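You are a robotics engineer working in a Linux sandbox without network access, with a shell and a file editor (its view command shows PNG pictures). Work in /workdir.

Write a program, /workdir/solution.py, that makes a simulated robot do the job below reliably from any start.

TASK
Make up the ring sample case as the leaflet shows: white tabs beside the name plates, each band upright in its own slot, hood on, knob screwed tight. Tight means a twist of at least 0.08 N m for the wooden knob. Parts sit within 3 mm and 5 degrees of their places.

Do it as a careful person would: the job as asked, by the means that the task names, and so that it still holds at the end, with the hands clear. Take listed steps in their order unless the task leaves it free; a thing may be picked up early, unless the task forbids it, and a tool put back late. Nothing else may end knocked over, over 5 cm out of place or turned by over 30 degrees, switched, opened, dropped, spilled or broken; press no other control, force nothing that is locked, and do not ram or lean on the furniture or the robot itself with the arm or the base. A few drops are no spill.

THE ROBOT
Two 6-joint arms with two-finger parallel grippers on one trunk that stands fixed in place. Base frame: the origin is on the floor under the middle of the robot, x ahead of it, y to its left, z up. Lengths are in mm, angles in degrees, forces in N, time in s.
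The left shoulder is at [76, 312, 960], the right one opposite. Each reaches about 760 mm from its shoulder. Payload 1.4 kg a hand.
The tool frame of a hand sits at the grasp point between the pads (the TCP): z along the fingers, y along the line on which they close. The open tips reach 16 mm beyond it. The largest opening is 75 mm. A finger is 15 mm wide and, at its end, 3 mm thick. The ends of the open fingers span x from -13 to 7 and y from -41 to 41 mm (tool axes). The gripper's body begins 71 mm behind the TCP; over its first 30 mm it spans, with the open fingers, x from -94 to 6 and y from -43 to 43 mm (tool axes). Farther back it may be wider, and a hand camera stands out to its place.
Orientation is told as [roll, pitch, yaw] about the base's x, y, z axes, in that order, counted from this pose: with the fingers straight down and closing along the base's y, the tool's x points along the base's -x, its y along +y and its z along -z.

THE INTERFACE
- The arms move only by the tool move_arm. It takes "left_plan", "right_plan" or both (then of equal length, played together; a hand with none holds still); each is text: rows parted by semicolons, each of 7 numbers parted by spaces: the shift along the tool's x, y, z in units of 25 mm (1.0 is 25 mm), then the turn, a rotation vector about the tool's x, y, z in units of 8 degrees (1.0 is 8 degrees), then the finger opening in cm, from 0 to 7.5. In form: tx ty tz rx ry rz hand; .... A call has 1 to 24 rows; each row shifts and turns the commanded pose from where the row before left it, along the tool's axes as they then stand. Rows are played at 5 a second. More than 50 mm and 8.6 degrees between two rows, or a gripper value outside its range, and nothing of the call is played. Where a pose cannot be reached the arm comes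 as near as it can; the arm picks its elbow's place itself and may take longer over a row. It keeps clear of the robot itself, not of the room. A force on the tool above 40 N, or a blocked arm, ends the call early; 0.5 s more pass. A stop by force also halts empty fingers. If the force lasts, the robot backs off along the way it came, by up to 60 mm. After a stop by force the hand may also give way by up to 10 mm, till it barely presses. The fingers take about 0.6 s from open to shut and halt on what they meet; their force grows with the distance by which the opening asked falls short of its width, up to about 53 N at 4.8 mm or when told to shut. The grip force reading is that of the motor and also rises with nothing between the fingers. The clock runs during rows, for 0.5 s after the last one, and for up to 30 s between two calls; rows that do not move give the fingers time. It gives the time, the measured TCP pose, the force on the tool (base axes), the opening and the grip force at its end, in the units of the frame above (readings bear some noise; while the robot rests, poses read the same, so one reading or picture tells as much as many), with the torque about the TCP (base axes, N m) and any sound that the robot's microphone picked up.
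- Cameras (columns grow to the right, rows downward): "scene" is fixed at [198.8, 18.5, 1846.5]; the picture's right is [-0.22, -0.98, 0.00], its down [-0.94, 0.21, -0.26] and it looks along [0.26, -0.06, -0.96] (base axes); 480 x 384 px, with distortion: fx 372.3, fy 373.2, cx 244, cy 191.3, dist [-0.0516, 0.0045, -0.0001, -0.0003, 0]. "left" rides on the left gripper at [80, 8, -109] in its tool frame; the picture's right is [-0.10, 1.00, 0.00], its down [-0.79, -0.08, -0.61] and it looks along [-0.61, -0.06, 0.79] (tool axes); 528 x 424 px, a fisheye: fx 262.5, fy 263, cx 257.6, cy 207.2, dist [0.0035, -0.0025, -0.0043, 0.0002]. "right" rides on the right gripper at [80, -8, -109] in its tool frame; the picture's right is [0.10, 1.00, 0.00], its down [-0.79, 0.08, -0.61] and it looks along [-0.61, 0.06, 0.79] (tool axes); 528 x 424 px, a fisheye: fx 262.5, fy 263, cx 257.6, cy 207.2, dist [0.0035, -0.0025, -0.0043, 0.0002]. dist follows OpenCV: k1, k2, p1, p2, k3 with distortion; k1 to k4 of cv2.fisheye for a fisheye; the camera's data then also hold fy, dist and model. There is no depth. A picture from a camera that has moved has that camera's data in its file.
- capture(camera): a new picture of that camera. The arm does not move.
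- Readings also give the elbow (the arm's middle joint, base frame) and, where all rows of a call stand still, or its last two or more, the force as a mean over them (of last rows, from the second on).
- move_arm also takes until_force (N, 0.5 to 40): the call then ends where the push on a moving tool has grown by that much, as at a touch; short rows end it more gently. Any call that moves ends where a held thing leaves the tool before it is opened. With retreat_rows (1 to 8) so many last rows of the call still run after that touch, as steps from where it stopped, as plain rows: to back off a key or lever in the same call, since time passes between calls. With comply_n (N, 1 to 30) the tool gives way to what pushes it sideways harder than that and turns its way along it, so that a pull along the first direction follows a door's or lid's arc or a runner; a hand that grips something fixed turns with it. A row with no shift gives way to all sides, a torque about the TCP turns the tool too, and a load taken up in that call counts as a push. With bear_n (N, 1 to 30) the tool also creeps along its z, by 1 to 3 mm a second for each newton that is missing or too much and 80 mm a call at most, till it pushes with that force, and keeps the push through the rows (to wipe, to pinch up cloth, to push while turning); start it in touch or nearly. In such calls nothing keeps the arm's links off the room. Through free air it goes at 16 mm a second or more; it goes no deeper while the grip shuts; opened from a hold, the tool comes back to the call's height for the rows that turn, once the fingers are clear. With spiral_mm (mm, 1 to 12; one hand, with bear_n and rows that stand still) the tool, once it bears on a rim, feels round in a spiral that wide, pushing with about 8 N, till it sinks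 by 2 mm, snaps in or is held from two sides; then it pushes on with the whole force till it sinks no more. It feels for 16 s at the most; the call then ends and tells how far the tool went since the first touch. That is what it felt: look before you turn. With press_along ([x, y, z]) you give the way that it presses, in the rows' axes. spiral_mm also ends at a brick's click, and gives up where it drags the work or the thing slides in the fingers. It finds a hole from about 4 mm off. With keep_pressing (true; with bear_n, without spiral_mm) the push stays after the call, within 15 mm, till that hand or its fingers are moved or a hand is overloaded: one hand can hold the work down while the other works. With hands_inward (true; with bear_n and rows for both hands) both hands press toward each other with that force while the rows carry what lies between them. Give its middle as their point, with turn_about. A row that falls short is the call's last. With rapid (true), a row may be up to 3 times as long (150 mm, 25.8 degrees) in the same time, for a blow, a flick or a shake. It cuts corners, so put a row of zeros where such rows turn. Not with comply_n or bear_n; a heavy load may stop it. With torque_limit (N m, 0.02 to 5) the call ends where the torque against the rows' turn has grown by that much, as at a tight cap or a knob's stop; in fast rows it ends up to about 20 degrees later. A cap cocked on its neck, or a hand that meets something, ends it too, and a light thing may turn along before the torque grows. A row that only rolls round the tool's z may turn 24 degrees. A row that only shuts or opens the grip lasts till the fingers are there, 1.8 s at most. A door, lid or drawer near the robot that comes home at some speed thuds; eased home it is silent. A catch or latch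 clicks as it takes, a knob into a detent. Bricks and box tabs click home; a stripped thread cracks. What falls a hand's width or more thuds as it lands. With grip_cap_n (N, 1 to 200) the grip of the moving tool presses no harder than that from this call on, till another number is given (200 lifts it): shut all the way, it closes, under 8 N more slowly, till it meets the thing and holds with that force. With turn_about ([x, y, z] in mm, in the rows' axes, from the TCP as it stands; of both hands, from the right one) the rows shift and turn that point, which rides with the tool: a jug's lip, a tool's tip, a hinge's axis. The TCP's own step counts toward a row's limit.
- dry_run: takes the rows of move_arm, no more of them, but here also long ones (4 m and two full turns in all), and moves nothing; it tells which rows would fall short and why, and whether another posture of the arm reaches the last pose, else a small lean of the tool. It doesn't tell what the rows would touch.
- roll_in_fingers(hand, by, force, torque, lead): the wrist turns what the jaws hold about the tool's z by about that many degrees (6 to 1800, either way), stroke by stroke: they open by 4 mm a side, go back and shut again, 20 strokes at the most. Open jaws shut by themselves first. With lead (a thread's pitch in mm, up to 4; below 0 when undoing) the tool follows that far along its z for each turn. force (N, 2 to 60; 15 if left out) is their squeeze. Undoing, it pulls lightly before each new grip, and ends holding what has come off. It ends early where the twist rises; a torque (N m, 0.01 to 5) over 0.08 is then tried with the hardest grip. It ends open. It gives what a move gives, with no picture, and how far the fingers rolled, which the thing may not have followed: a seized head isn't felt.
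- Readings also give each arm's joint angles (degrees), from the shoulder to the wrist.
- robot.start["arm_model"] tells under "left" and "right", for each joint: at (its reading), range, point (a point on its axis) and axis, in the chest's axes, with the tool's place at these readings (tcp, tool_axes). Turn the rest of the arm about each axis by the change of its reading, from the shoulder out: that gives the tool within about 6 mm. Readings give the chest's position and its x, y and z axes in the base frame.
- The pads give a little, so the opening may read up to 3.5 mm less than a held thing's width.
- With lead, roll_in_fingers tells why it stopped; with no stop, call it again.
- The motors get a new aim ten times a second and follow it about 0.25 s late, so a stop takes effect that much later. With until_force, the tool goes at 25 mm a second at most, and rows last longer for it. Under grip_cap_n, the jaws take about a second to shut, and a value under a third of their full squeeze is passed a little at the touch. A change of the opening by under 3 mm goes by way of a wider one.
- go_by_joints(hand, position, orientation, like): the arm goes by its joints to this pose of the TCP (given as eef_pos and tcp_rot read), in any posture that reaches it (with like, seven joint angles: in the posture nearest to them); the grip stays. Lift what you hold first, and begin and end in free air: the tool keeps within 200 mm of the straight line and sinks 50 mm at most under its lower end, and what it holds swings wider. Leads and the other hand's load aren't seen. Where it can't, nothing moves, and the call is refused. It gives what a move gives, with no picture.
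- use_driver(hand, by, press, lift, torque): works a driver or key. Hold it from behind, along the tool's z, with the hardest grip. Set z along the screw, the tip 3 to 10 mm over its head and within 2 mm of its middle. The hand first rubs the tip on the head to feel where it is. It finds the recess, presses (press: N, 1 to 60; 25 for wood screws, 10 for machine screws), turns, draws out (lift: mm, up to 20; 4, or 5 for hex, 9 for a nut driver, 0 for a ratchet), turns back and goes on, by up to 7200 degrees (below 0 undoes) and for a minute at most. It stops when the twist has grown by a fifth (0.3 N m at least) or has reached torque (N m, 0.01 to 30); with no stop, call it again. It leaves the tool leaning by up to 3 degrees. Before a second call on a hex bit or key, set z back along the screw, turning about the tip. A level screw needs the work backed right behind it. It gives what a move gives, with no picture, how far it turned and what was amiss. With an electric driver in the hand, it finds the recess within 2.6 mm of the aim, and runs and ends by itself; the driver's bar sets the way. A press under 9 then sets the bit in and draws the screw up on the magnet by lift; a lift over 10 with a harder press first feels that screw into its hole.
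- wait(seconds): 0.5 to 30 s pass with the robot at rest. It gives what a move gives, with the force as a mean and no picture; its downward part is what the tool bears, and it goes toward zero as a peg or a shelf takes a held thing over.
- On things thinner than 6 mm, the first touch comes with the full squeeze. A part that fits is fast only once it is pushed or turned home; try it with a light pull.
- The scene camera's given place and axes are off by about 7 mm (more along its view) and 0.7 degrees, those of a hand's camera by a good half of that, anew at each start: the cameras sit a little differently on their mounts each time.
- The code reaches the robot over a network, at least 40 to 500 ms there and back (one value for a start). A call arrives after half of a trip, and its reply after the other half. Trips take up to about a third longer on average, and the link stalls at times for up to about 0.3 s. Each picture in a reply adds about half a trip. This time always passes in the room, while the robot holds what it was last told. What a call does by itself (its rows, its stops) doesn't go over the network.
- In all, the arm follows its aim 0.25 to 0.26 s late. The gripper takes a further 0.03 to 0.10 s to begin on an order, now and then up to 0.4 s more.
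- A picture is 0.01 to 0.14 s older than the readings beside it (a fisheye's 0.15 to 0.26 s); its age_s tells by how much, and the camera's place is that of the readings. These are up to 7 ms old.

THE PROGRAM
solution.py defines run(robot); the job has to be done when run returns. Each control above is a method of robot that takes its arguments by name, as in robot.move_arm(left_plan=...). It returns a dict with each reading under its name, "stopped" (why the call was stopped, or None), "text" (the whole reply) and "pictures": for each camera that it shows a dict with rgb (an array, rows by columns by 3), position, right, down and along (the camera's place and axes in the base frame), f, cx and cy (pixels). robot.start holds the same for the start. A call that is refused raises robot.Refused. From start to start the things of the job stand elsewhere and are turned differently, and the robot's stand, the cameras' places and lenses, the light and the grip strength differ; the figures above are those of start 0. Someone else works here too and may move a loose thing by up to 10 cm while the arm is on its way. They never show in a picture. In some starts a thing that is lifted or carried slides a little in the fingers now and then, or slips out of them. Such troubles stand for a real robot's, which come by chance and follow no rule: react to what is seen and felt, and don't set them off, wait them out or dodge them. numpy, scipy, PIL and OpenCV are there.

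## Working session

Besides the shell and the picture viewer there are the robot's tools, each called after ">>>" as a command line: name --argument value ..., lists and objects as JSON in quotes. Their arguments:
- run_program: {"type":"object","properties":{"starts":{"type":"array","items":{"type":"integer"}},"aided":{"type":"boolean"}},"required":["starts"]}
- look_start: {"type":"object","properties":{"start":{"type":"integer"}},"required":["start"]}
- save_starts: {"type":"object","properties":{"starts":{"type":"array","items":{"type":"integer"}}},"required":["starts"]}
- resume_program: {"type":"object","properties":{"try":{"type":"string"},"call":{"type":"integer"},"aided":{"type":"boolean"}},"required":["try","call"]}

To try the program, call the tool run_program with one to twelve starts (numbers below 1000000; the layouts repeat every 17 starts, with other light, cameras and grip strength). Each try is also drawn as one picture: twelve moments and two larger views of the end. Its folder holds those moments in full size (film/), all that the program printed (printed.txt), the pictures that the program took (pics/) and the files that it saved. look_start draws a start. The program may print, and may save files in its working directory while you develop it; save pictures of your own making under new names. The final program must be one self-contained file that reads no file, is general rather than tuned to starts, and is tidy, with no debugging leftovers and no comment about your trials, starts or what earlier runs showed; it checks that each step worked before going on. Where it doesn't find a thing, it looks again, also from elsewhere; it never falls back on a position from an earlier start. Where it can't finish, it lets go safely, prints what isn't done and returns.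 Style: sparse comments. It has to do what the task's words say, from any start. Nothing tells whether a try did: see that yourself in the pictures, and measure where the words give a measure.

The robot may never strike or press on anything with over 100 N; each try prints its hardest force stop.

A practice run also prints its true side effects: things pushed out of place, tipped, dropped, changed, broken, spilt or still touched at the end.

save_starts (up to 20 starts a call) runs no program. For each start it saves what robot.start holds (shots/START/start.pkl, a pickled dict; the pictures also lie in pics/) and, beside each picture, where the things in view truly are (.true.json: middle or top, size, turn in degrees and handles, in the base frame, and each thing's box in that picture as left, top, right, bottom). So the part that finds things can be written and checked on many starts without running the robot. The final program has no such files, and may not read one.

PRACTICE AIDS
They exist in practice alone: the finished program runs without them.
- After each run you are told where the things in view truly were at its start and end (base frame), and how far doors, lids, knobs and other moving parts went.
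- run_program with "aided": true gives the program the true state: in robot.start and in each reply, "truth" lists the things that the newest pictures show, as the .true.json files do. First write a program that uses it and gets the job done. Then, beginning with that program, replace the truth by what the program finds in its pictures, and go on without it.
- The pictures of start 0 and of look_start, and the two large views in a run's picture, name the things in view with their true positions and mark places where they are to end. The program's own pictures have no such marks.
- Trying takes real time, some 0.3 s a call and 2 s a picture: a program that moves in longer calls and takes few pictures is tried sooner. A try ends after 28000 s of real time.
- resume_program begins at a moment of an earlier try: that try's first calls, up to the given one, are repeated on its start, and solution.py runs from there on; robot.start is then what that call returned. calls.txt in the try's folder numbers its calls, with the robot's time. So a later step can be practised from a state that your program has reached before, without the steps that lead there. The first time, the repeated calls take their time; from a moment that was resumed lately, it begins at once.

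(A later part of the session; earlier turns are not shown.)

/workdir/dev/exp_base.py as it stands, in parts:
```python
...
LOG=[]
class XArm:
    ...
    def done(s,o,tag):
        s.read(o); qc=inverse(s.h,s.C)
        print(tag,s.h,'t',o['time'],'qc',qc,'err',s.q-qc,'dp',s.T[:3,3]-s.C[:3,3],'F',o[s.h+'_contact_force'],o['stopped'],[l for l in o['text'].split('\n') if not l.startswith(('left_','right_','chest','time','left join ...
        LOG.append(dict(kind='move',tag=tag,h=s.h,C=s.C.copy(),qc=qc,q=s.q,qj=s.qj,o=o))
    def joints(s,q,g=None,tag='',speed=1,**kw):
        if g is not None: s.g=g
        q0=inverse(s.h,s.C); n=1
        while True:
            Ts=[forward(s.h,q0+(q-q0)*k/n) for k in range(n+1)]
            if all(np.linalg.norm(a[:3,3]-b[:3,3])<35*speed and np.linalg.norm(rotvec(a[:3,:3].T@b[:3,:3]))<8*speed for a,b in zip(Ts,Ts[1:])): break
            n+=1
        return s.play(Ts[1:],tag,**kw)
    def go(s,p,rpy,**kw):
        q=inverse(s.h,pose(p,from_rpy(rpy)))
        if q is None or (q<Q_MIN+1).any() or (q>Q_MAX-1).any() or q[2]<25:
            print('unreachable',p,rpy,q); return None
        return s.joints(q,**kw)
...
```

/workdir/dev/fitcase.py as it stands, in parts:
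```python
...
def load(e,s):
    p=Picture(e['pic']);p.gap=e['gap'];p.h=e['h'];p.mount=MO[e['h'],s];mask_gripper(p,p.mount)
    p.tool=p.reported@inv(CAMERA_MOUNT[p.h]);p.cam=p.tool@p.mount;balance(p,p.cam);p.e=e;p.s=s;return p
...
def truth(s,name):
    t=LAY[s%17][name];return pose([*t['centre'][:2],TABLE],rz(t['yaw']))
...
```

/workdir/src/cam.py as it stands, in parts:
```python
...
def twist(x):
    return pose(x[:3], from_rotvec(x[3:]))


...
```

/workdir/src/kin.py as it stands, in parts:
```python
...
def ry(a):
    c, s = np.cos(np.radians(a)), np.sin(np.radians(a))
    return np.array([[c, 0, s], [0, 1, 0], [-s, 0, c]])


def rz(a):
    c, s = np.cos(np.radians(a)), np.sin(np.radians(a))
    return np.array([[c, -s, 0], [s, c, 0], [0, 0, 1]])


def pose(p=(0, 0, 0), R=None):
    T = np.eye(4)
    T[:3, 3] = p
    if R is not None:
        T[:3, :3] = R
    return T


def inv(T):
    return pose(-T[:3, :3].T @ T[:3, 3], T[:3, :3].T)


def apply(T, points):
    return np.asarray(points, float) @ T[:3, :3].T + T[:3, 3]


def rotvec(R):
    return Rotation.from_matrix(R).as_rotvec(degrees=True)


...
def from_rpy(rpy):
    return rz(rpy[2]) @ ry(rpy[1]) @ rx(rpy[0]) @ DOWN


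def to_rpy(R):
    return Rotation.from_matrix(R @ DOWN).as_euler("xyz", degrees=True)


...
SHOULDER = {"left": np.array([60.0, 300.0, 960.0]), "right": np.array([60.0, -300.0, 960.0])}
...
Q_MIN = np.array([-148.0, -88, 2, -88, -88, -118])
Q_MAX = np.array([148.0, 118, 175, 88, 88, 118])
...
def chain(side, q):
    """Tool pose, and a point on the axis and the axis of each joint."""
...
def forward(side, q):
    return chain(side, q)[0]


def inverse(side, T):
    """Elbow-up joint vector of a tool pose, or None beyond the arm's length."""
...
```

```bash
cd /workdir && cat dev/lib.py dev/data.py dev/exp_base.py dev/fitcase.py dev/mm.py; cat dev/e4.py
```

```text
import os
from data import *
for _f in ('kin','cam','grip','shapes','fit','find','world','plan','arm','job'):
    _p=f'/workdir/src/{_f}.py'
    if os.path.exists(_p): exec(compile(open(_p).read(),_p,'exec'))
import pickle,glob,json,numpy as np,cv2
np.set_printoptions(precision=2,suppress=True,linewidth=200)
LAY={int(k):v for k,v in json.load(open('/workdir/dev/layouts.json')).items()}
def runlog(s,pat='00[56]'):
    return pickle.load(open(glob.glob(f'/workdir/runs/{pat}_start{s}/log.pkl')[0],'rb'))
def pics(s,tag,pat='00[56]'): return [e for e in runlog(s,pat) if e['kind']=='pic' and (tag is None or e['tag']==tag)]
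def sheet(ims,cols,out='/workdir/dev/a.png',sc=1):
    H=max(i.shape[0] for i in ims);W=max(i.shape[1] for i in ims)
    ims=[np.pad(i if i.ndim==3 else np.dstack([i]*3),((0,H-i.shape[0]),(0,W-i.shape[1]),(0,0))) for i in ims]
    while len(ims)%cols: ims.append(ims[0]*0)
    m=np.vstack([np.hstack(ims[i:i+cols]) for i in range(0,len(ims),cols)]).astype(np.uint8)
    if sc!=1: m=cv2.resize(m,None,fx=sc,fy=sc,interpolation=cv2.INTER_AREA if sc<1 else cv2.INTER_CUBIC)
    cv2.imwrite(out,m[:,:,::-1])
import pickle, time
np.set_printoptions(precision=2,suppress=True,linewidth=200)
LOG=[]
class XArm:
    def __init__(s,robot,h):
        s.r=robot; s.h=h; s.read(robot.start); s.C=s.T.copy(); s.g=7.5
    def read(s,o):
        s.o=o; s.T=pose(o[s.h+'_eef_pos'],from_rpy(o[s.h+'_tcp_rot']))
        s.qj=(np.delete(o[s.h+'_joint angles'],2)-JOINT_ZERO)*JOINT_SIGN[s.h]; s.q=inverse(s.h,s.T)
    def rows(s,Ts):
        rows=[]
        for T in Ts:
            D=inv(s.C)@T; s.C=T
            rows.append(' '.join('%.5f'%v for v in [*(D[:3,3]/25),*(rotvec(D[:3,:3])/8),s.g]))
        return rows
    def play(s,Ts,tag='',**kw):
        rows=s.rows(Ts)
        for i in range(0,len(rows),24):
            o=s.r.move_arm(**{s.h+'_plan':';'.join(rows[i:i+24])},**kw)
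        s.done(o,tag); return o
    def done(s,o,tag):
        s.read(o); qc=inverse(s.h,s.C)
        print(tag,s.h,'t',o['time'],'qc',qc,'err',s.q-qc,'dp',s.T[:3,3]-s.C[:3,3],'F',o[s.h+'_contact_force'],o['stopped'],[l for l in o['text'].split('\n') if not l.startswith(('left_','right_','chest','time','left joints','right joints'))])
        LOG.append(dict(kind='move',tag=tag,h=s.h,C=s.C.copy(),qc=qc,q=s.q,qj=s.qj,o=o))
    def joints(s,q,g=None,tag='',speed=1,**kw):
        if g is not None: s.g=g
        q0=inverse(s.h,s.C); n=1
        while True:
            Ts=[forward(s.h,q0+(q-q0)*k/n) for k in range(n+1)]
            if all(np.linalg.norm(a[:3,3]-b[:3,3])<35*speed and np.linalg.norm(rotvec(a[:3,:3].T@b[:3,:3]))<8*speed for a,b in zip(Ts,Ts[1:])): break
            n+=1
        return s.play(Ts[1:],tag,**kw)
    def go(s,p,rpy,**kw):
        q=inverse(s.h,pose(p,from_rpy(rpy)))
        if q is None or (q<Q_MIN+1).any() or (q>Q_MAX-1).any() or q[2]<25:
            print('unreachable',p,rpy,q); return None
        return s.joints(q,**kw)
    def snap(s,tag='',cam=None):
        o=s.r.capture(camera=cam or s.h)
        LOG.append(dict(kind='pic',tag=tag,h=s.h,cam=cam or s.h,T=s.T,q=s.q,qc=inverse(s.h,s.C),gap=s.o[s.h+'_finger_gap'],pic=o['pictures'][cam or s.h],truth=o.get('truth')))
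def run(robot):
    try: main(robot)
    finally: pickle.dump(LOG,open('log.pkl','wb'))
from lib import *
import time
MO=pickle.load(open('mounts.pkl','rb'))
def load(e,s):
    p=Picture(e['pic']);p.gap=e['gap'];p.h=e['h'];p.mount=MO[e['h'],s];mask_gripper(p,p.mount)
    p.tool=p.reported@inv(CAMERA_MOUNT[p.h]);p.cam=p.tool@p.mount;balance(p,p.cam);p.e=e;p.s=s;return p
def case(v,counts=None):
    bx,by,bz,dx,dy,p0,p1,pw,row,s0,s1,sw=v
    pk=[(p0,p1,r*row-pw,r*row+pw,bz,'walnut','deck') for r in(-1,0,1)]+[(s0,s1,r*row-sw,r*row+sw,bz,'slot','slot') for r in (-1,0,1)]
    return Shape([Block((-bx,-by,0),(bx,by,bz),'walnut'),Block((-dx,-dy,bz),(dx,dy,20),'deck',pk)],5,counts)
V=np.array([100,86,12,90,75,-41,81,16,46,-80,-48,2.6])
def fit6(p,shape,T,reaches=(20,10,5,3),others=[]):
    for reach in reaches:
        m=match_edges(p,shape,T,[(shape,T)]+[(s,T@D) for s,D in others],reach)
        if m is None: return T,None,0
        for sc in np.geomspace(reach*.8,reach*.25,5):
            r,w,P,J=m.residuals(p,T,sc);c=T[:3,3]
            JJ=np.hstack([J,np.radians(np.cross(P-c,J))])
            d=np.linalg.solve(JJ.T@(JJ*w[:,None])+np.eye(6)*.1*sc**2,JJ.T@(r*w))
            T=pose(c+d[:3],from_rotvec(d[3:])@T[:3,:3])
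    return T,m,w.mean()
def draw(p,Tm,sc=2):
    im=np.clip(cv2.resize(p.rgb,None,fx=sc,fy=sc,interpolation=cv2.INTER_CUBIC),0,255)
    for T,m in Tm:
        if m is None: continue
        r,w,P,J=m.residuals(p,T,1)
        for x,ww in zip(p.project(P),w): cv2.circle(im,(int((x[0]+.5)*sc),int((x[1]+.5)*sc)),1,(0,255,255) if ww>.3 else (255,0,0),-1)
    return im
def truth(s,name):
    t=LAY[s%17][name];return pose([*t['centre'][:2],TABLE],rz(t['yaw']))
if __name__=='__main__':
    S=case(V);D=[]
    for s in range(17,34):
        for e in pics(s,None):
            if e['cam']=='scene': continue
            p=load(e,s);T0=inv(p.cam)@truth(s,'wooden case base');best=None
            for d in [(0,0),(12,0),(-12,0),(0,12),(0,-12),(15,15),(-15,15),(15,-15),(-15,-15),(30,0),(-30,0),(0,30),(0,-30)]:
                T,m,q=fit6(p,S,T0@pose([*d,0]))
                if best is None or q>best[2]: best=T,m,q
                if q>.6: break
            p.T,p.m,p.q=best;D.append(p)
        print(s,np.array([p.q for p in D if p.s==s]))
    G=[p for p in D if p.q>.4 and p.e['tag']=='case' and len(p.m.points)>150]
    for it in range(4):
        S=case(V);n=len(V);H=np.zeros((n+3,n+3));g=np.zeros(n+3)
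        dP=[(case(V+.01*e,S.counts).points-S.points)/.01 for e in np.eye(n)]
        for p in G:
            p.T,m,p.q=fit6(p,S,p.T,(4,3));r,w,P,J=m.residuals(p,p.T,.7)
            k=[np.flatnonzero((S.points==x).all(1))[0] for x in m.points]
            JS=np.stack([((d[k]@p.T[:3,:3].T)*J).sum(1) for d in dP]+[((m.pixels-p.centre)*m.normals).sum(1)/100,m.normals[:,0],m.normals[:,1]],1)
            JP=np.hstack([J,np.radians(np.cross(P,J))]);sw=np.sqrt(w)[:,None]
            Q=np.linalg.qr(JP*sw)[0];A=JS*sw;A-=Q@(Q.T@A);p.A=A;p.b=r*sw[:,0]
            H+=A.T@A;g+=A.T@p.b
        H[0,0]+=1e7;d=np.linalg.solve(H,g);V+=d[:n];print(V,d[n:],np.mean([p.q for p in G]),len(G))
    for s in range(17,23):
        for h in('left','right'):
            A=np.vstack([p.A[:,-3:] for p in G if p.s==s and p.h==h]);b=np.hstack([p.b for p in G if p.s==s and p.h==h]);print(s,h,np.linalg.lstsq(A,b)[0],(inv(CAMERA_MOUNT[h])@MO[h,s])[:3,3])
    S=case(V)
    for p in D: p.T,p.m,p.q=fit6(p,S,p.T,(5,3))
    pickle.dump([dict(s=p.s,h=p.h,T=p.T,q=p.q,n=0 if p.m is None else len(p.m.points),tool=p.tool,mount=p.mount,tag=p.e['tag'],qc=p.e['qc'],qr=p.e['q']) for p in D],open('casefits.pkl','wb'))
    sheet([draw(p,[(p.T,p.m)],1.5) for p in G[::50]],2)
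import sys,cv2,numpy as np,os
# usage: mm.py out cols scale [crop=x0,y0,x1,y1] [rot] files
out=sys.argv[1];cols=int(sys.argv[2]);sc=float(sys.argv[3]);fs=sys.argv[4:]
crop=None;rot=False
while fs[0].startswith('crop=') or fs[0]=='rot':
    if fs[0]=='rot': rot=True
    else: crop=[int(v) for v in fs[0][5:].split(',')]
    fs=fs[1:]
ims=[]
for f in fs:
    im=cv2.imread(f)
    if crop: im=im[crop[1]:crop[3],crop[0]:crop[2]]
    if rot: im=im[::-1,::-1]
    im=cv2.resize(im,None,fx=sc,fy=sc,interpolation=cv2.INTER_CUBIC if sc>=1 else cv2.INTER_AREA)
    cv2.putText(im,os.path.basename(f)[:-4],(5,15),0,0.5,(0,255,255),1)
    ims.append(im)
H=max(i.shape[0] for i in ims);W=max(i.shape[1] for i in ims)
ims=[np.pad(i,((0,H-i.shape[0]),(0,W-i.shape[1]),(0,0))) for i in ims]
while len(ims)%cols: ims.append(ims[0]*0)
cv2.imwrite(out,np.vstack([np.hstack(ims[i:i+cols]) for i in range(0,len(ims),cols)]))
def main(robot):
    import contextlib
    with contextlib.redirect_stdout(open('out.txt','w')):
        main2(robot)
def main2(robot):
    L=XArm(robot,'left');R=XArm(robot,'right')
    TR={t['name']:t for t in robot.start['truth']}
    case=TR['wooden case base']; c=np.array(case['centre'])
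    rng=np.random.default_rng(int(c[0]))
    park={'left':np.array([45,0,100,75,0,0.]),'right':np.array([-45,0,100,75,0,0.])}
    L.joints(park['left']);R.joints(park['right'])
    def snap(A,tag):
        A.done(robot.wait(seconds=1.5),'wait'); A.snap(tag)
    for A,s in ((L,1),(R,-1)):
        A.go([290,s*80,980],[0,-10,-s*15],g=0)
        q0=inverse(A.h,pose(c+[20,-s*20,60],from_rpy([0,-10,-s*40])))
        A.joints(q0); snap(A,'c')
        if s==1:
          for j in range(6):
            for d in ((3,1.5,0,-1.5,-3,-1.5,0) if j<3 else (8,4,0,-4,-8,-4,0)):
                A.joints(q0+d*np.eye(6)[j],speed=.4); snap(A,'j%d'%j)
        n=0
        for k in range(400):
            yaw=-s*40+rng.uniform(-110,110)
            p=c+[rng.uniform(-50,50),rng.uniform(-50,50),rng.uniform(55,110)]+25*rz(yaw)[:,0]
            r=[rng.uniform(-12,12),rng.uniform(-25,10),yaw]
            q=inverse(A.h,pose(p,from_rpy(r)))
            if q is None or (q<Q_MIN+3).any() or (q>Q_MAX-3).any() or q[2]<30: continue
            A.joints(q); snap(A,'case'); n+=1
            if n==24: break
        for p,r in [([290,s*80,980],[0,-10,-s*15]),([300,s*200,900],[0,0,-s*50]),([400,s*250,900],[0,0,-s*90]),([500,s*200,900],[0,0,-s*110])]:
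            if A.go(p,r): snap(A,'far')
        A.joints(park[A.h],g=7.5); snap(A,'open')
        A.joints(park[A.h]*[.2,1,1,1,1,1],g=7.5); snap(A,'open')
```

```bash
cd /workdir && cat dev/fit7.py; ls runs/003_start0 runs/003_start0/pics runs/004_start0/pics | head -100; python3 -c "
import json
L=json.load(open('dev/layouts.json'))
for k,v in L['0'].items(): print(k,v)
"
```

```text
from fitcase import *
import fitcase
V=np.array([100,86,12,90,75,-42,80.5,16,47.5,-81.3,-49.8,2.6]);S=case(V);D=[]
for s in (22,25,17):
    for e in pics(s,None,'007'):
        if e['tag']=='open': continue
        p=load(e,s);T0=inv(p.cam)@truth(s,'wooden case base');best=None
        for d in [(0,0),(12,0),(-12,0),(0,12),(0,-12),(15,15),(-15,15),(15,-15),(-15,-15)]:
            T,m,q=fit6(p,S,T0@pose([*d,0]),(20,10,5,3,3))
            if best is None or q>best[2]: best=T,m,q
            if q>.58: break
        T,m,q=best
        D.append(dict(s=s,h=p.h,T=T,q=q,n=len(m.points),tool=e['T'],rep=p.reported,mount=p.mount,tag=e['tag'],qc=e['qc'],qr=e['q']))
pickle.dump(D,open('fits7.pkl','wb'))
runs/003_start0:
calls.txt
film
film.png
log.pkl
pics
printed.txt
solution.py

runs/003_start0/pics:
000_left.json
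000_left.png
000_right.json
000_right.png
000_scene.json
000_scene.png
004_left.json
004_left.png
007_left.json
007_left.png
010_left.json
010_left.png
012_left.json
012_left.png
015_left.json
015_left.png
017_left.json
017_left.png
020_left.json
020_left.png
022_left.json
022_left.png
025_left.json
025_left.png
027_left.json
027_left.png
029_left.json
029_left.png

runs/004_start0/pics:
000_left.json
000_left.png
000_right.json
000_right.png
000_scene.json
000_scene.png
061_left.json
061_left.png
064_left.json
064_left.png
066_left.json
066_left.png
068_left.json
068_left.png
071_left.json
071_left.png
073_right.json
073_right.png
076_right.json
076_right.png
078_right.json
078_right.png
081_right.json
081_right.png
083_right.json
083_right.png
086_right.json
086_right.png
088_right.json
088_right.png
090_right.json
090_right.png
094_right.json
094_right.png
096_right.json
096_right.png
099_right.json
099_right.png
101_right.json
101_right.png
103_right.json
103_right.png
105_right.json
105_right.png
wooden case base {'name': 'wooden case base', 'centre': [467.0, 6.0, 750.0], 'size': [200.0, 172.0, 20.0], 'yaw': -86.0, 'tilt': 0, 'foot_top_z': [740.0, 760.0]}
blue velvet bar {'name': 'blue velvet bar', 'centre': [401.0, 269.0, 750.0], 'size': [120.0, 30.0, 20.0], 'yaw': -102.0, 'tilt': 0, 'foot_top_z': [740.0, 760.0]}
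rose gold name plate {'name': 'rose gold name plate', 'centre': [579.0, -316.0, 760.0], 'size': [30.0, 4.0, 28.0], 'yaw': -91.0, 'tilt': 0, 'foot_top_z': [746.0, 774.0]}
medium rose gold band {'name': 'medium rose gold band', 'centre': [601.0, 366.0, 756.0], 'size': [21.0, 21.0, 6.0], 'yaw': -100.0, 'tilt': 90, 'foot_top_z': [743.0, 769.0]}
wide rose gold band {'name': 'wide rose gold band', 'centre': [539.0, 259.0, 756.0], 'size': [21.0, 21.0, 8.0], 'yaw': -100.0, 'tilt': 90, 'foot_top_z': [743.0, 769.0]}
red velvet bar {'name': 'red velvet bar', 'centre': [342.0, 375.0, 750.0], 'size': [120.0, 30.0, 20.0], 'yaw': -89.0, 'tilt': 0, 'foot_top_z': [740.0, 760.0]}
yellow gold name plate {'name': 'yellow gold name plate', 'centre': [581.0, -220.0, 760.0], 'size': [30.0, 4.0, 28.0], 'yaw': -91.0, 'tilt': 0, 'foot_top_z': [746.0, 774.0]}
medium yellow gold band {'name': 'medium yellow gold band', 'centre': [550.0, 316.0, 756.0], 'size': [21.0, 21.0, 6.0], 'yaw': -100.0, 'tilt': 90, 'foot_top_z': [743.0, 769.0]}
wide yellow gold band {'name': 'wide yellow gold band', 'centre': [518.0, 380.0, 756.0], 'size': [21.0, 21.0, 8.0], 'yaw': -100.0, 'tilt': 90, 'foot_top_z': [743.0, 769.0]}
green velvet bar {'name': 'green velvet bar', 'centre': [750.0, 341.0, 750.0], 'size': [120.0, 30.0, 20.0], 'yaw': 106.0, 'tilt': 0, 'foot_top_z': [740.0, 760.0]}
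white gold name plate {'name': 'white gold name plate', 'centre': [580.0, -268.0, 760.0], 'size': [30.0, 4.0, 28.0], 'yaw': -91.0, 'tilt': 0, 'foot_top_z': [746.0, 774.0]}
medium white gold band {'name': 'medium white gold band', 'centre': [498.0, 266.0, 756.0], 'size': [21.0, 21.0, 6.0], 'yaw': -100.0, 'tilt': 90, 'foot_top_z': [743.0, 769.0]}
wide white gold band {'name': 'wide white gold band', 'centre': [591.0, 309.0, 756.0], 'size': [21.0, 21.0, 8.0], 'yaw': -100.0, 'tilt': 90, 'foot_top_z': [743.0, 769.0]}
clear hood {'name': 'clear hood', 'centre': [430.0, -240.0, 768.0], 'size': [186.0, 156.0, 57.0], 'yaw': -104.0, 'tilt': 0, 'foot_top_z': [740.0, 797.0]}
wooden knob {'name': 'wooden knob', 'centre': [560.0, -156.0, 752.0], 'size': [26.0, 26.0, 24.0], 'yaw': -70.0, 'tilt': 0, 'foot_top_z': [740.0, 764.0]}
pink box {'name': 'pink box', 'centre': [408.0, -510.0, 752.0], 'size': [42.0, 42.0, 24.0], 'yaw': -96.0, 'tilt': 0, 'foot_top_z': [740.0, 764.0]}
black drying rack {'name': 'black drying rack', 'centre': [550.0, 316.0, 747.0], 'size': [164.0, 112.0, 14.0], 'yaw': -100.0, 'tilt': 0, 'foot_top_z': [740.0, 754.0]}
narrow rose gold band {'name': 'narrow rose gold band', 'centre': [508.0, 323.0, 756.0], 'size': [21.0, 21.0, 3.0], 'yaw': -100.0, 'tilt': 90, 'foot_top_z': [743.0, 769.0]}
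narrow yellow gold band {'name': 'narrow yellow gold band', 'centre': [581.0, 252.0, 756.0], 'size': [21.0, 21.0, 3.0], 'yaw': -100.0, 'tilt': 90, 'foot_top_z': [743.0, 769.0]}
narrow white gold band {'name': 'narrow white gold band', 'centre': [560.0, 373.0, 756.0], 'size': [21.0, 21.0, 3.0], 'yaw': -100.0, 'tilt': 90, 'foot_top_z': [743.0, 769.0]}
leaflet {'name': 'leaflet', 'centre': [744.0, -18.0, 873.0], 'size': [420.0, 193.0, 265.0], 'yaw': -86.0, 'tilt': 0, 'foot_top_z': [740.0, 1005.0]}
slotted strip {'name': 'slotted strip', 'centre': [580.0, -268.0, 747.0], 'size': [144.0, 32.0, 14.0], 'yaw': -91.0, 'tilt': 0, 'foot_top_z': [740.0, 754.0]}
teal box {'name': 'teal box', 'centre': [498.0, -490.0, 752.0], 'size': [42.0, 42.0, 24.0], 'yaw': -87.0, 'tilt': 0, 'foot_top_z': [740.0, 764.0]}
```

View /workdir/start0/pics/000_scene.png

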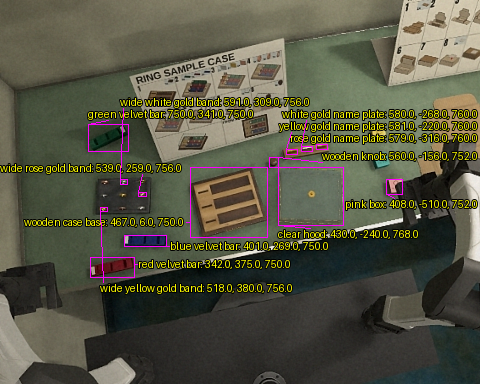

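```bash
cd /workdir && python3 dev/mm.py dev/m0.png 4 0.75 rot runs/003_start0/pics/0{04,07,10,12,15,17,20,22,25,27,29}_left.png runs/004_start0/pics/06*_left.png runs/004_start0/pics/071_left.png;  python3 dev/mm.py dev/m1.png 4 0.75 rot runs/004_start0/pics/0[7-9]*_right.png runs/004_start0/pics/1*_right.png
```

```text
(no output)
```

View /workdir/dev/m0.png

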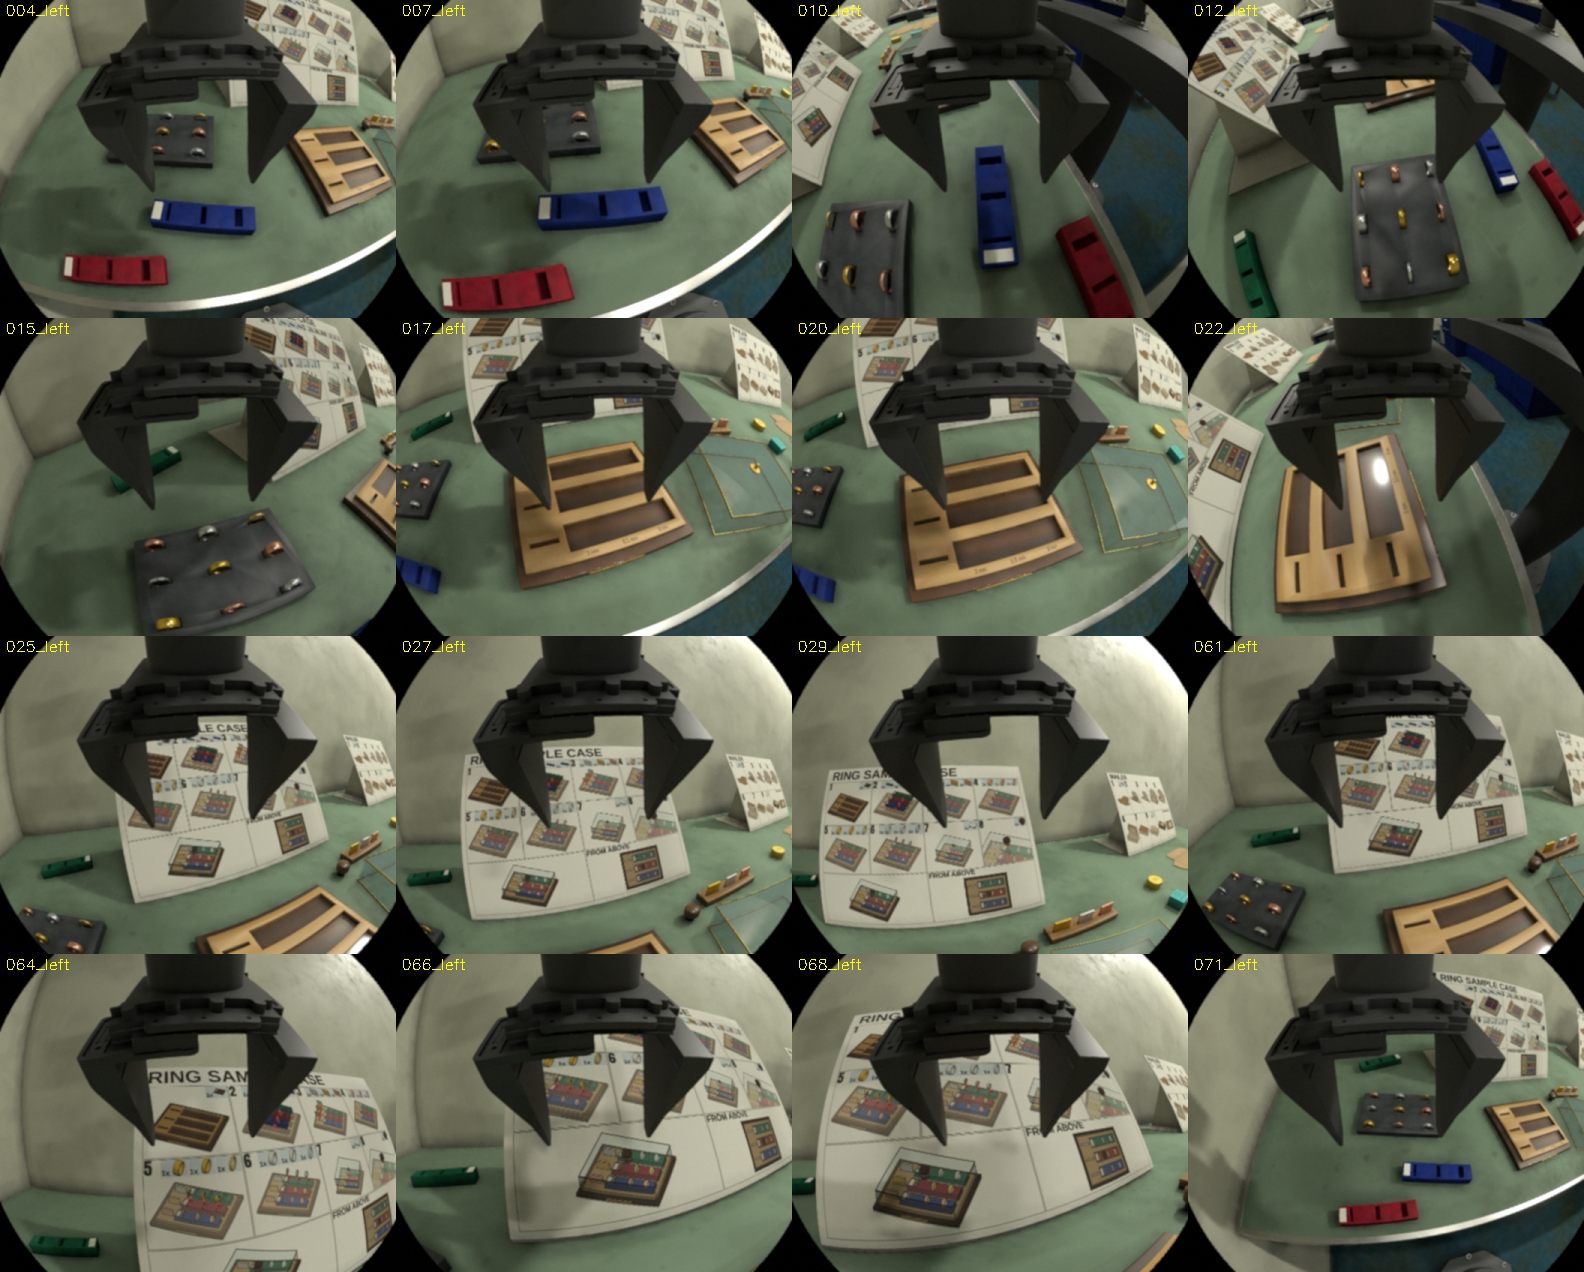

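View /workdir/dev/m1.png

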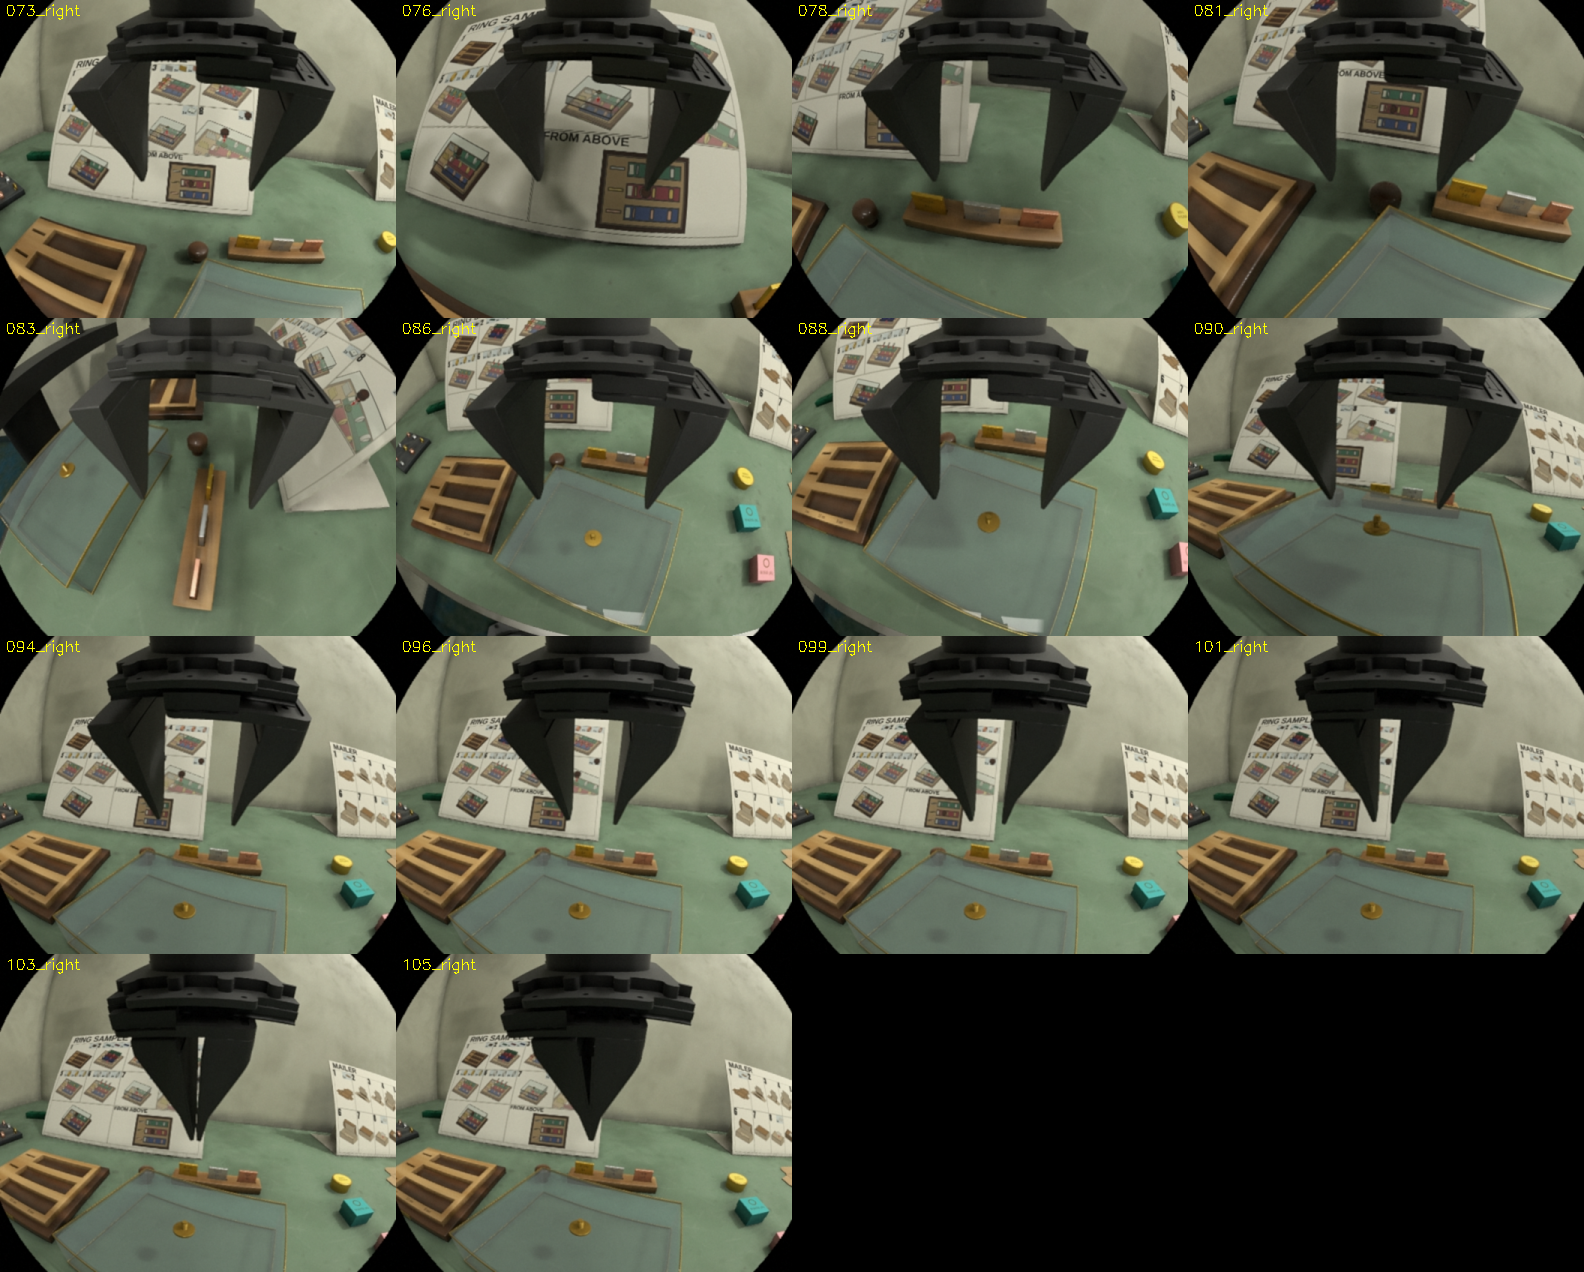

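```bash
cd /workdir/dev && cat > an3.py <<'E'
from fitcase import *
D=pickle.load(open('fits7.pkl','rb'))
def torques(h,q):
    T,P,A=chain(h,q)
    ms=[((P[1]+P[2])/2,1.0,1),((P[2]+P[3])/2,1.0,2),((P[3]+P[4])/2,.5,3),(apply(T,[0,0,-110]),.9,5)]
    return np.array([sum(m*np.cross(c-P[j],[0,0,-9.81e-3])@A[j] for c,m,l in ms if l>=j) for j in range(6)])
for s in (22,25,17):
  for h in ('left','right'):
    G=[d for d in D if d['s']==s and d['h']==h and d['q']>.42 and d['n']>150 and d['tag'] in('case','far','c')]
    if len(G)<10: print(s,h,len(G)); continue
    T0=truth(s,'wooden case base')
    for name,use in (('dq',[0]),('dq+base',[0,1]),('dq+tool',[0,2]),('dq+sag',[0,3]),('dq+gain',[0,4]),('dq+lash',[0,5]),('dq+sag+lash',[0,3,5]),('all',[0,1,2,3,4,5])):
        def f(x,raw=False):
            X=np.zeros((6,6));X[use]=x[3:].reshape(-1,6);C=T0@pose([x[0],x[1],0],rz(x[2]));r=[]
            for d in G:
                q=d['qr'];T=pose(SHOULDER[h])@twist(X[1])@pose(-SHOULDER[h])@forward(h,q+X[0]+X[3]*torques(h,q)*.1+X[4]*q*.01+X[5]*np.tanh((d['qr']-d['qc'])/.2))@twist(X[2])
                Tm=C@inv(d['T'])@inv(d['mount']);w=.3 if d['tag']=='far' else 1
                r.append(w*np.append(Tm[:3,3]-T[:3,3],rotvec(Tm[:3,:3]@T[:3,:3].T)))
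            r=np.array(r)
            return r if raw else np.concatenate([(r/[.5,.5,.5,.15,.15,.15]).ravel(),x[:3]/.3,x[3:]/3])
        x=optimize.least_squares(f,np.zeros(3+6*len(use)),loss='soft_l1').x
        print(s,h,len(G),name,'rms',np.sqrt((f(x,1)**2).mean(0)),'mad',np.median(abs(f(x,1)),0)*1.5,x[3:])
E
OMP_NUM_THREADS=1 python3 an3.py
```

```text
22 left 29 dq rms [1.11 1.25 0.92 0.28 0.35 0.2 ] mad [1.29 1.16 0.88 0.2  0.27 0.25] [ 0.89 -0.14  0.34  1.51  0.26  2.39]
22 left 29 dq+base rms [1.05 0.95 0.77 0.23 0.32 0.19] mad [1.12 0.82 0.69 0.21 0.22 0.23] [ 0.23  0.2   1.37  0.76 -0.84  2.35  5.    0.19  1.9   0.34 -1.23  0.23]
22 left 29 dq+tool rms [0.72 0.97 0.93 0.23 0.26 0.2 ] mad [0.72 1.24 1.09 0.2  0.21 0.24] [ 0.77  0.18  0.02  1.46  0.5   1.46  1.44 -1.14 -1.22  0.42 -0.11 -0.5 ]
22 left 29 dq+sag rms [1.03 0.95 0.97 0.24 0.39 0.19] mad [0.99 0.93 0.85 0.18 0.36 0.24] [ 0.91  0.13  1.55  1.67  0.18  2.25  0.   -0.15 -3.42  8.57 -6.74  1.58]
22 left 29 dq+gain rms [0.82 0.92 0.86 0.23 0.35 0.2 ] mad [0.69 0.89 0.86 0.16 0.33 0.22] [-0.11 -0.06 -0.85  2.21  0.19  2.31 -2.28  0.5   0.8  -1.06 -1.17  0.04]
22 left 29 dq+lash rms [0.97 0.84 0.75 0.23 0.31 0.09] mad [0.93 0.73 0.85 0.21 0.32 0.1 ] [0.91 0.03 0.08 1.57 0.26 2.39 0.17 0.14 0.06 0.14 0.15 0.1 ]
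22 left 29 dq+sag+lash rms [0.89 0.64 0.7  0.22 0.35 0.09] mad [0.74 0.58 0.73 0.15 0.34 0.09] [ 0.89 -0.45  0.69  1.63  0.21  2.29 -0.    0.55 -1.46  6.06 -4.56 -0.11  0.17  0.14  0.07  0.12  0.14  0.09]
22 left 29 all rms [0.44 0.24 0.54 0.17 0.17 0.06] mad [0.29 0.26 0.21 0.14 0.13 0.07] [ 0.41 -0.2  -1.42  2.06 -0.39  1.41  1.81  0.65 -0.35  0.32 -0.88  0.41  1.58 -0.76 -0.33  0.27 -0.13 -0.73  0.    0.2   1.39  0.04  3.91  0.47  0.49  1.35  0.83 -0.87 -0.65 -0.06  0.19  0.08  0.03
  0.06  0.08  0.08]
22 right 27 dq rms [1.15 1.48 0.75 0.26 0.23 0.2 ] mad [0.77 1.39 0.82 0.23 0.21 0.27] [-0.03 -0.29  0.26  0.65 -1.67 -1.54]
22 right 27 dq+base rms [1.08 1.38 0.68 0.27 0.22 0.19] mad [0.89 1.15 0.85 0.26 0.22 0.23] [ 0.08 -0.78  1.19  0.1  -1.27 -1.68  3.27  1.06  1.47 -0.39 -0.21  0.08]
22 right 27 dq+tool rms [0.87 0.94 0.76 0.17 0.18 0.2 ] mad [1.02 1.11 1.02 0.14 0.18 0.27] [-0.05 -0.07  0.38  0.47 -1.64 -1.1   0.71 -0.12 -2.35  0.2  -0.25  1.21]
22 right 27 dq+sag rms [1.02 1.59 0.7  0.22 0.19 0.2 ] mad [0.84 1.78 0.56 0.22 0.19 0.27] [-0.02 -0.28  0.62  0.83 -1.68 -1.7  -0.    0.12 -1.39  7.41 -0.03  0.36]
22 right 27 dq+gain rms [0.94 1.16 0.69 0.24 0.21 0.18] mad [0.87 0.92 0.62 0.27 0.27 0.24] [ 0.79 -0.15 -0.27  1.59 -1.7  -1.83 -1.71  0.2   0.13 -1.39 -0.41 -0.  ]
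22 right 27 dq+lash rms [0.92 1.07 0.63 0.23 0.23 0.08] mad [1.02 1.06 0.67 0.25 0.23 0.1 ] [ 0.03 -0.13 -0.02  0.77 -1.66 -1.74  0.18  0.05  0.02  0.12  0.12  0.06]
22 right 27 dq+sag+lash rms [0.84 1.12 0.54 0.21 0.19 0.08] mad [1.08 1.34 0.45 0.23 0.12 0.1 ] [ 0.01 -0.64  0.43  0.83 -1.68 -1.85  0.    0.53 -0.98  6.9  -0.07 -0.36  0.17  0.1   0.06  0.09  0.12  0.06]
22 right 27 all rms [0.24 0.29 0.33 0.11 0.13 0.05] mad [0.18 0.28 0.33 0.11 0.11 0.07] [ 0.21 -0.67 -0.59  0.95 -1.1  -1.28  4.9  -0.88  0.21 -0.2  -0.56  0.21  1.37  0.4  -0.93  0.12 -0.29  0.9  -0.    0.22  1.36  1.77  3.81  0.42  0.19  0.98  0.52 -0.58 -0.62 -0.02  0.19  0.09  0.01
  0.02  0.1   0.06]
25 left 29 dq rms [1.29 1.26 0.54 0.16 0.23 0.19] mad [1.41 1.53 0.57 0.19 0.16 0.24] [-1.86 -0.5   0.2   0.76  3.61 -4.51]
25 left 29 dq+base rms [1.09 1.16 0.6  0.16 0.23 0.19] mad [0.84 0.94 0.48 0.15 0.16 0.26] [-0.81 -0.32  1.48 -0.25  3.27 -4.56  6.06 -3.96  3.25  0.07 -0.56 -0.81]
25 left 29 dq+tool rms [0.65 0.96 0.46 0.16 0.21 0.18] mad [0.64 0.94 0.51 0.14 0.17 0.23] [-1.87 -0.    0.33  0.1   3.69 -3.06  1.19  1.02 -4.13  0.14  0.    1.58]
25 left 29 dq+sag rms [1.08 1.07 0.5  0.17 0.24 0.19] mad [0.85 1.2  0.5  0.1  0.19 0.25] [-1.81 -0.36  0.51  1.08  3.61 -4.48  0.    0.15 -1.85  9.21 -5.64  0.11]
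25 left 29 dq+gain rms [0.88 1.03 0.47 0.14 0.22 0.18] mad [0.76 0.94 0.6  0.15 0.17 0.23] [-2.49  0.22 -2.    2.    3.65 -4.48 -2.66  0.43  0.8  -1.29 -1.28  0.  ]
25 left 29 dq+lash rms [1.2  0.9  0.47 0.13 0.19 0.11] mad [1.34 1.03 0.39 0.1  0.11 0.1 ] [-1.78 -0.19 -0.3   0.97  3.62 -4.44  0.19  0.03 -0.05  0.09  0.13  0.06]
25 left 29 dq+sag+lash rms [0.95 0.8  0.36 0.15 0.2  0.11] mad [0.85 0.87 0.26 0.15 0.16 0.1 ] [-1.81 -0.96  0.5   1.02  3.62 -4.49 -0.    0.75 -1.49  7.42 -2.57  0.55  0.19  0.06 -0.04  0.03  0.12  0.05]
25 left 29 all rms [0.35 0.47 0.29 0.13 0.1  0.08] mad [0.45 0.54 0.31 0.1  0.11 0.09] [-0.91 -0.73 -0.77  1.13  3.75 -3.11  3.54 -3.01 -0.1  -0.03 -0.04 -0.91  1.13  1.22 -1.4   0.18 -0.05  1.43  0.    0.18  0.91  1.11  1.68  0.47 -0.64  1.05  0.46 -0.9  -0.3  -0.04  0.18  0.08  0.01
  0.03  0.09  0.05]
25 right 0
17 left 0
17 right 0
```

```bash
cd /workdir && cat > dev/e5.py <<'E'
def main(robot):
    import contextlib
    with contextlib.redirect_stdout(open('out.txt','w')):
        main2(robot)
def main2(robot):
    L=XArm(robot,'left');R=XArm(robot,'right')
    TR={t['name']:t for t in robot.start['truth']}
    rng=np.random.default_rng(1)
    park={'left':np.array([45,0,100,75,0,0.]),'right':np.array([-45,0,100,75,0,0.])}
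    L.joints(park['left']);R.joints(park['right'])
    def snap(A,tag):
        A.done(robot.wait(seconds=1.5),'wait'); A.snap(tag)
        TR.update({t['name']:t for t in LOG[-1]['truth'] or []})
    for A,s in ((L,1),(R,-1)):
        A.go([310,s*330,980],[0,-10,0],g=7.5); snap(A,'open')
        A.go([310,s*230,980],[0,-10,0],g=5); snap(A,'open')
        A.go([290,s*80,980],[0,-10,-s*15],g=7.5); snap(A,'open')
        for name,cnt,z in ([('blue velvet bar',3,800),('red velvet bar',3,800),('green velvet bar',3,800),('black drying rack',5,800)] if s==1 else [('slotted strip',4,815),('wooden knob',3,815),('clear hood',6,830)]):
            if name not in TR: continue
            c=np.array(TR[name]['centre']);n=0
            for k in range(400):
                yaw=np.degrees(np.arctan2(*(c-SHOULDER[A.h])[1::-1]))+rng.uniform(-100,100)
                p=np.array([c[0],c[1],z+rng.uniform(0,30)])+rng.uniform(0,40)*rz(yaw)[:,0]
                if p[0]>c[0]+10 and name!='clear hood' and 'bar' not in name: continue
                if name in('slotted strip','wooden knob') and 'clear hood' in TR and np.linalg.norm(p[:2]-TR['clear hood']['centre'][:2])<135: p[2]=max(p[2],825)
                r=to_rpy(ry(rng.uniform(-25,0))@from_rpy([0,0,yaw]))
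                q=inverse(A.h,pose(p,from_rpy(r)))
                if q is None or (q<Q_MIN+3).any() or (q>Q_MAX-3).any() or q[2]<30: continue
                A.joints(q,g=4.5); snap(A,name); n+=1
                if n==cnt: break
            A.joints(A.q+[0,-15,0,0,0,0])
        A.joints(park[A.h],g=7.5)
E
cat src/kin.py dev/exp_base.py dev/e5.py > solution.py
```

```text
(no output)
```

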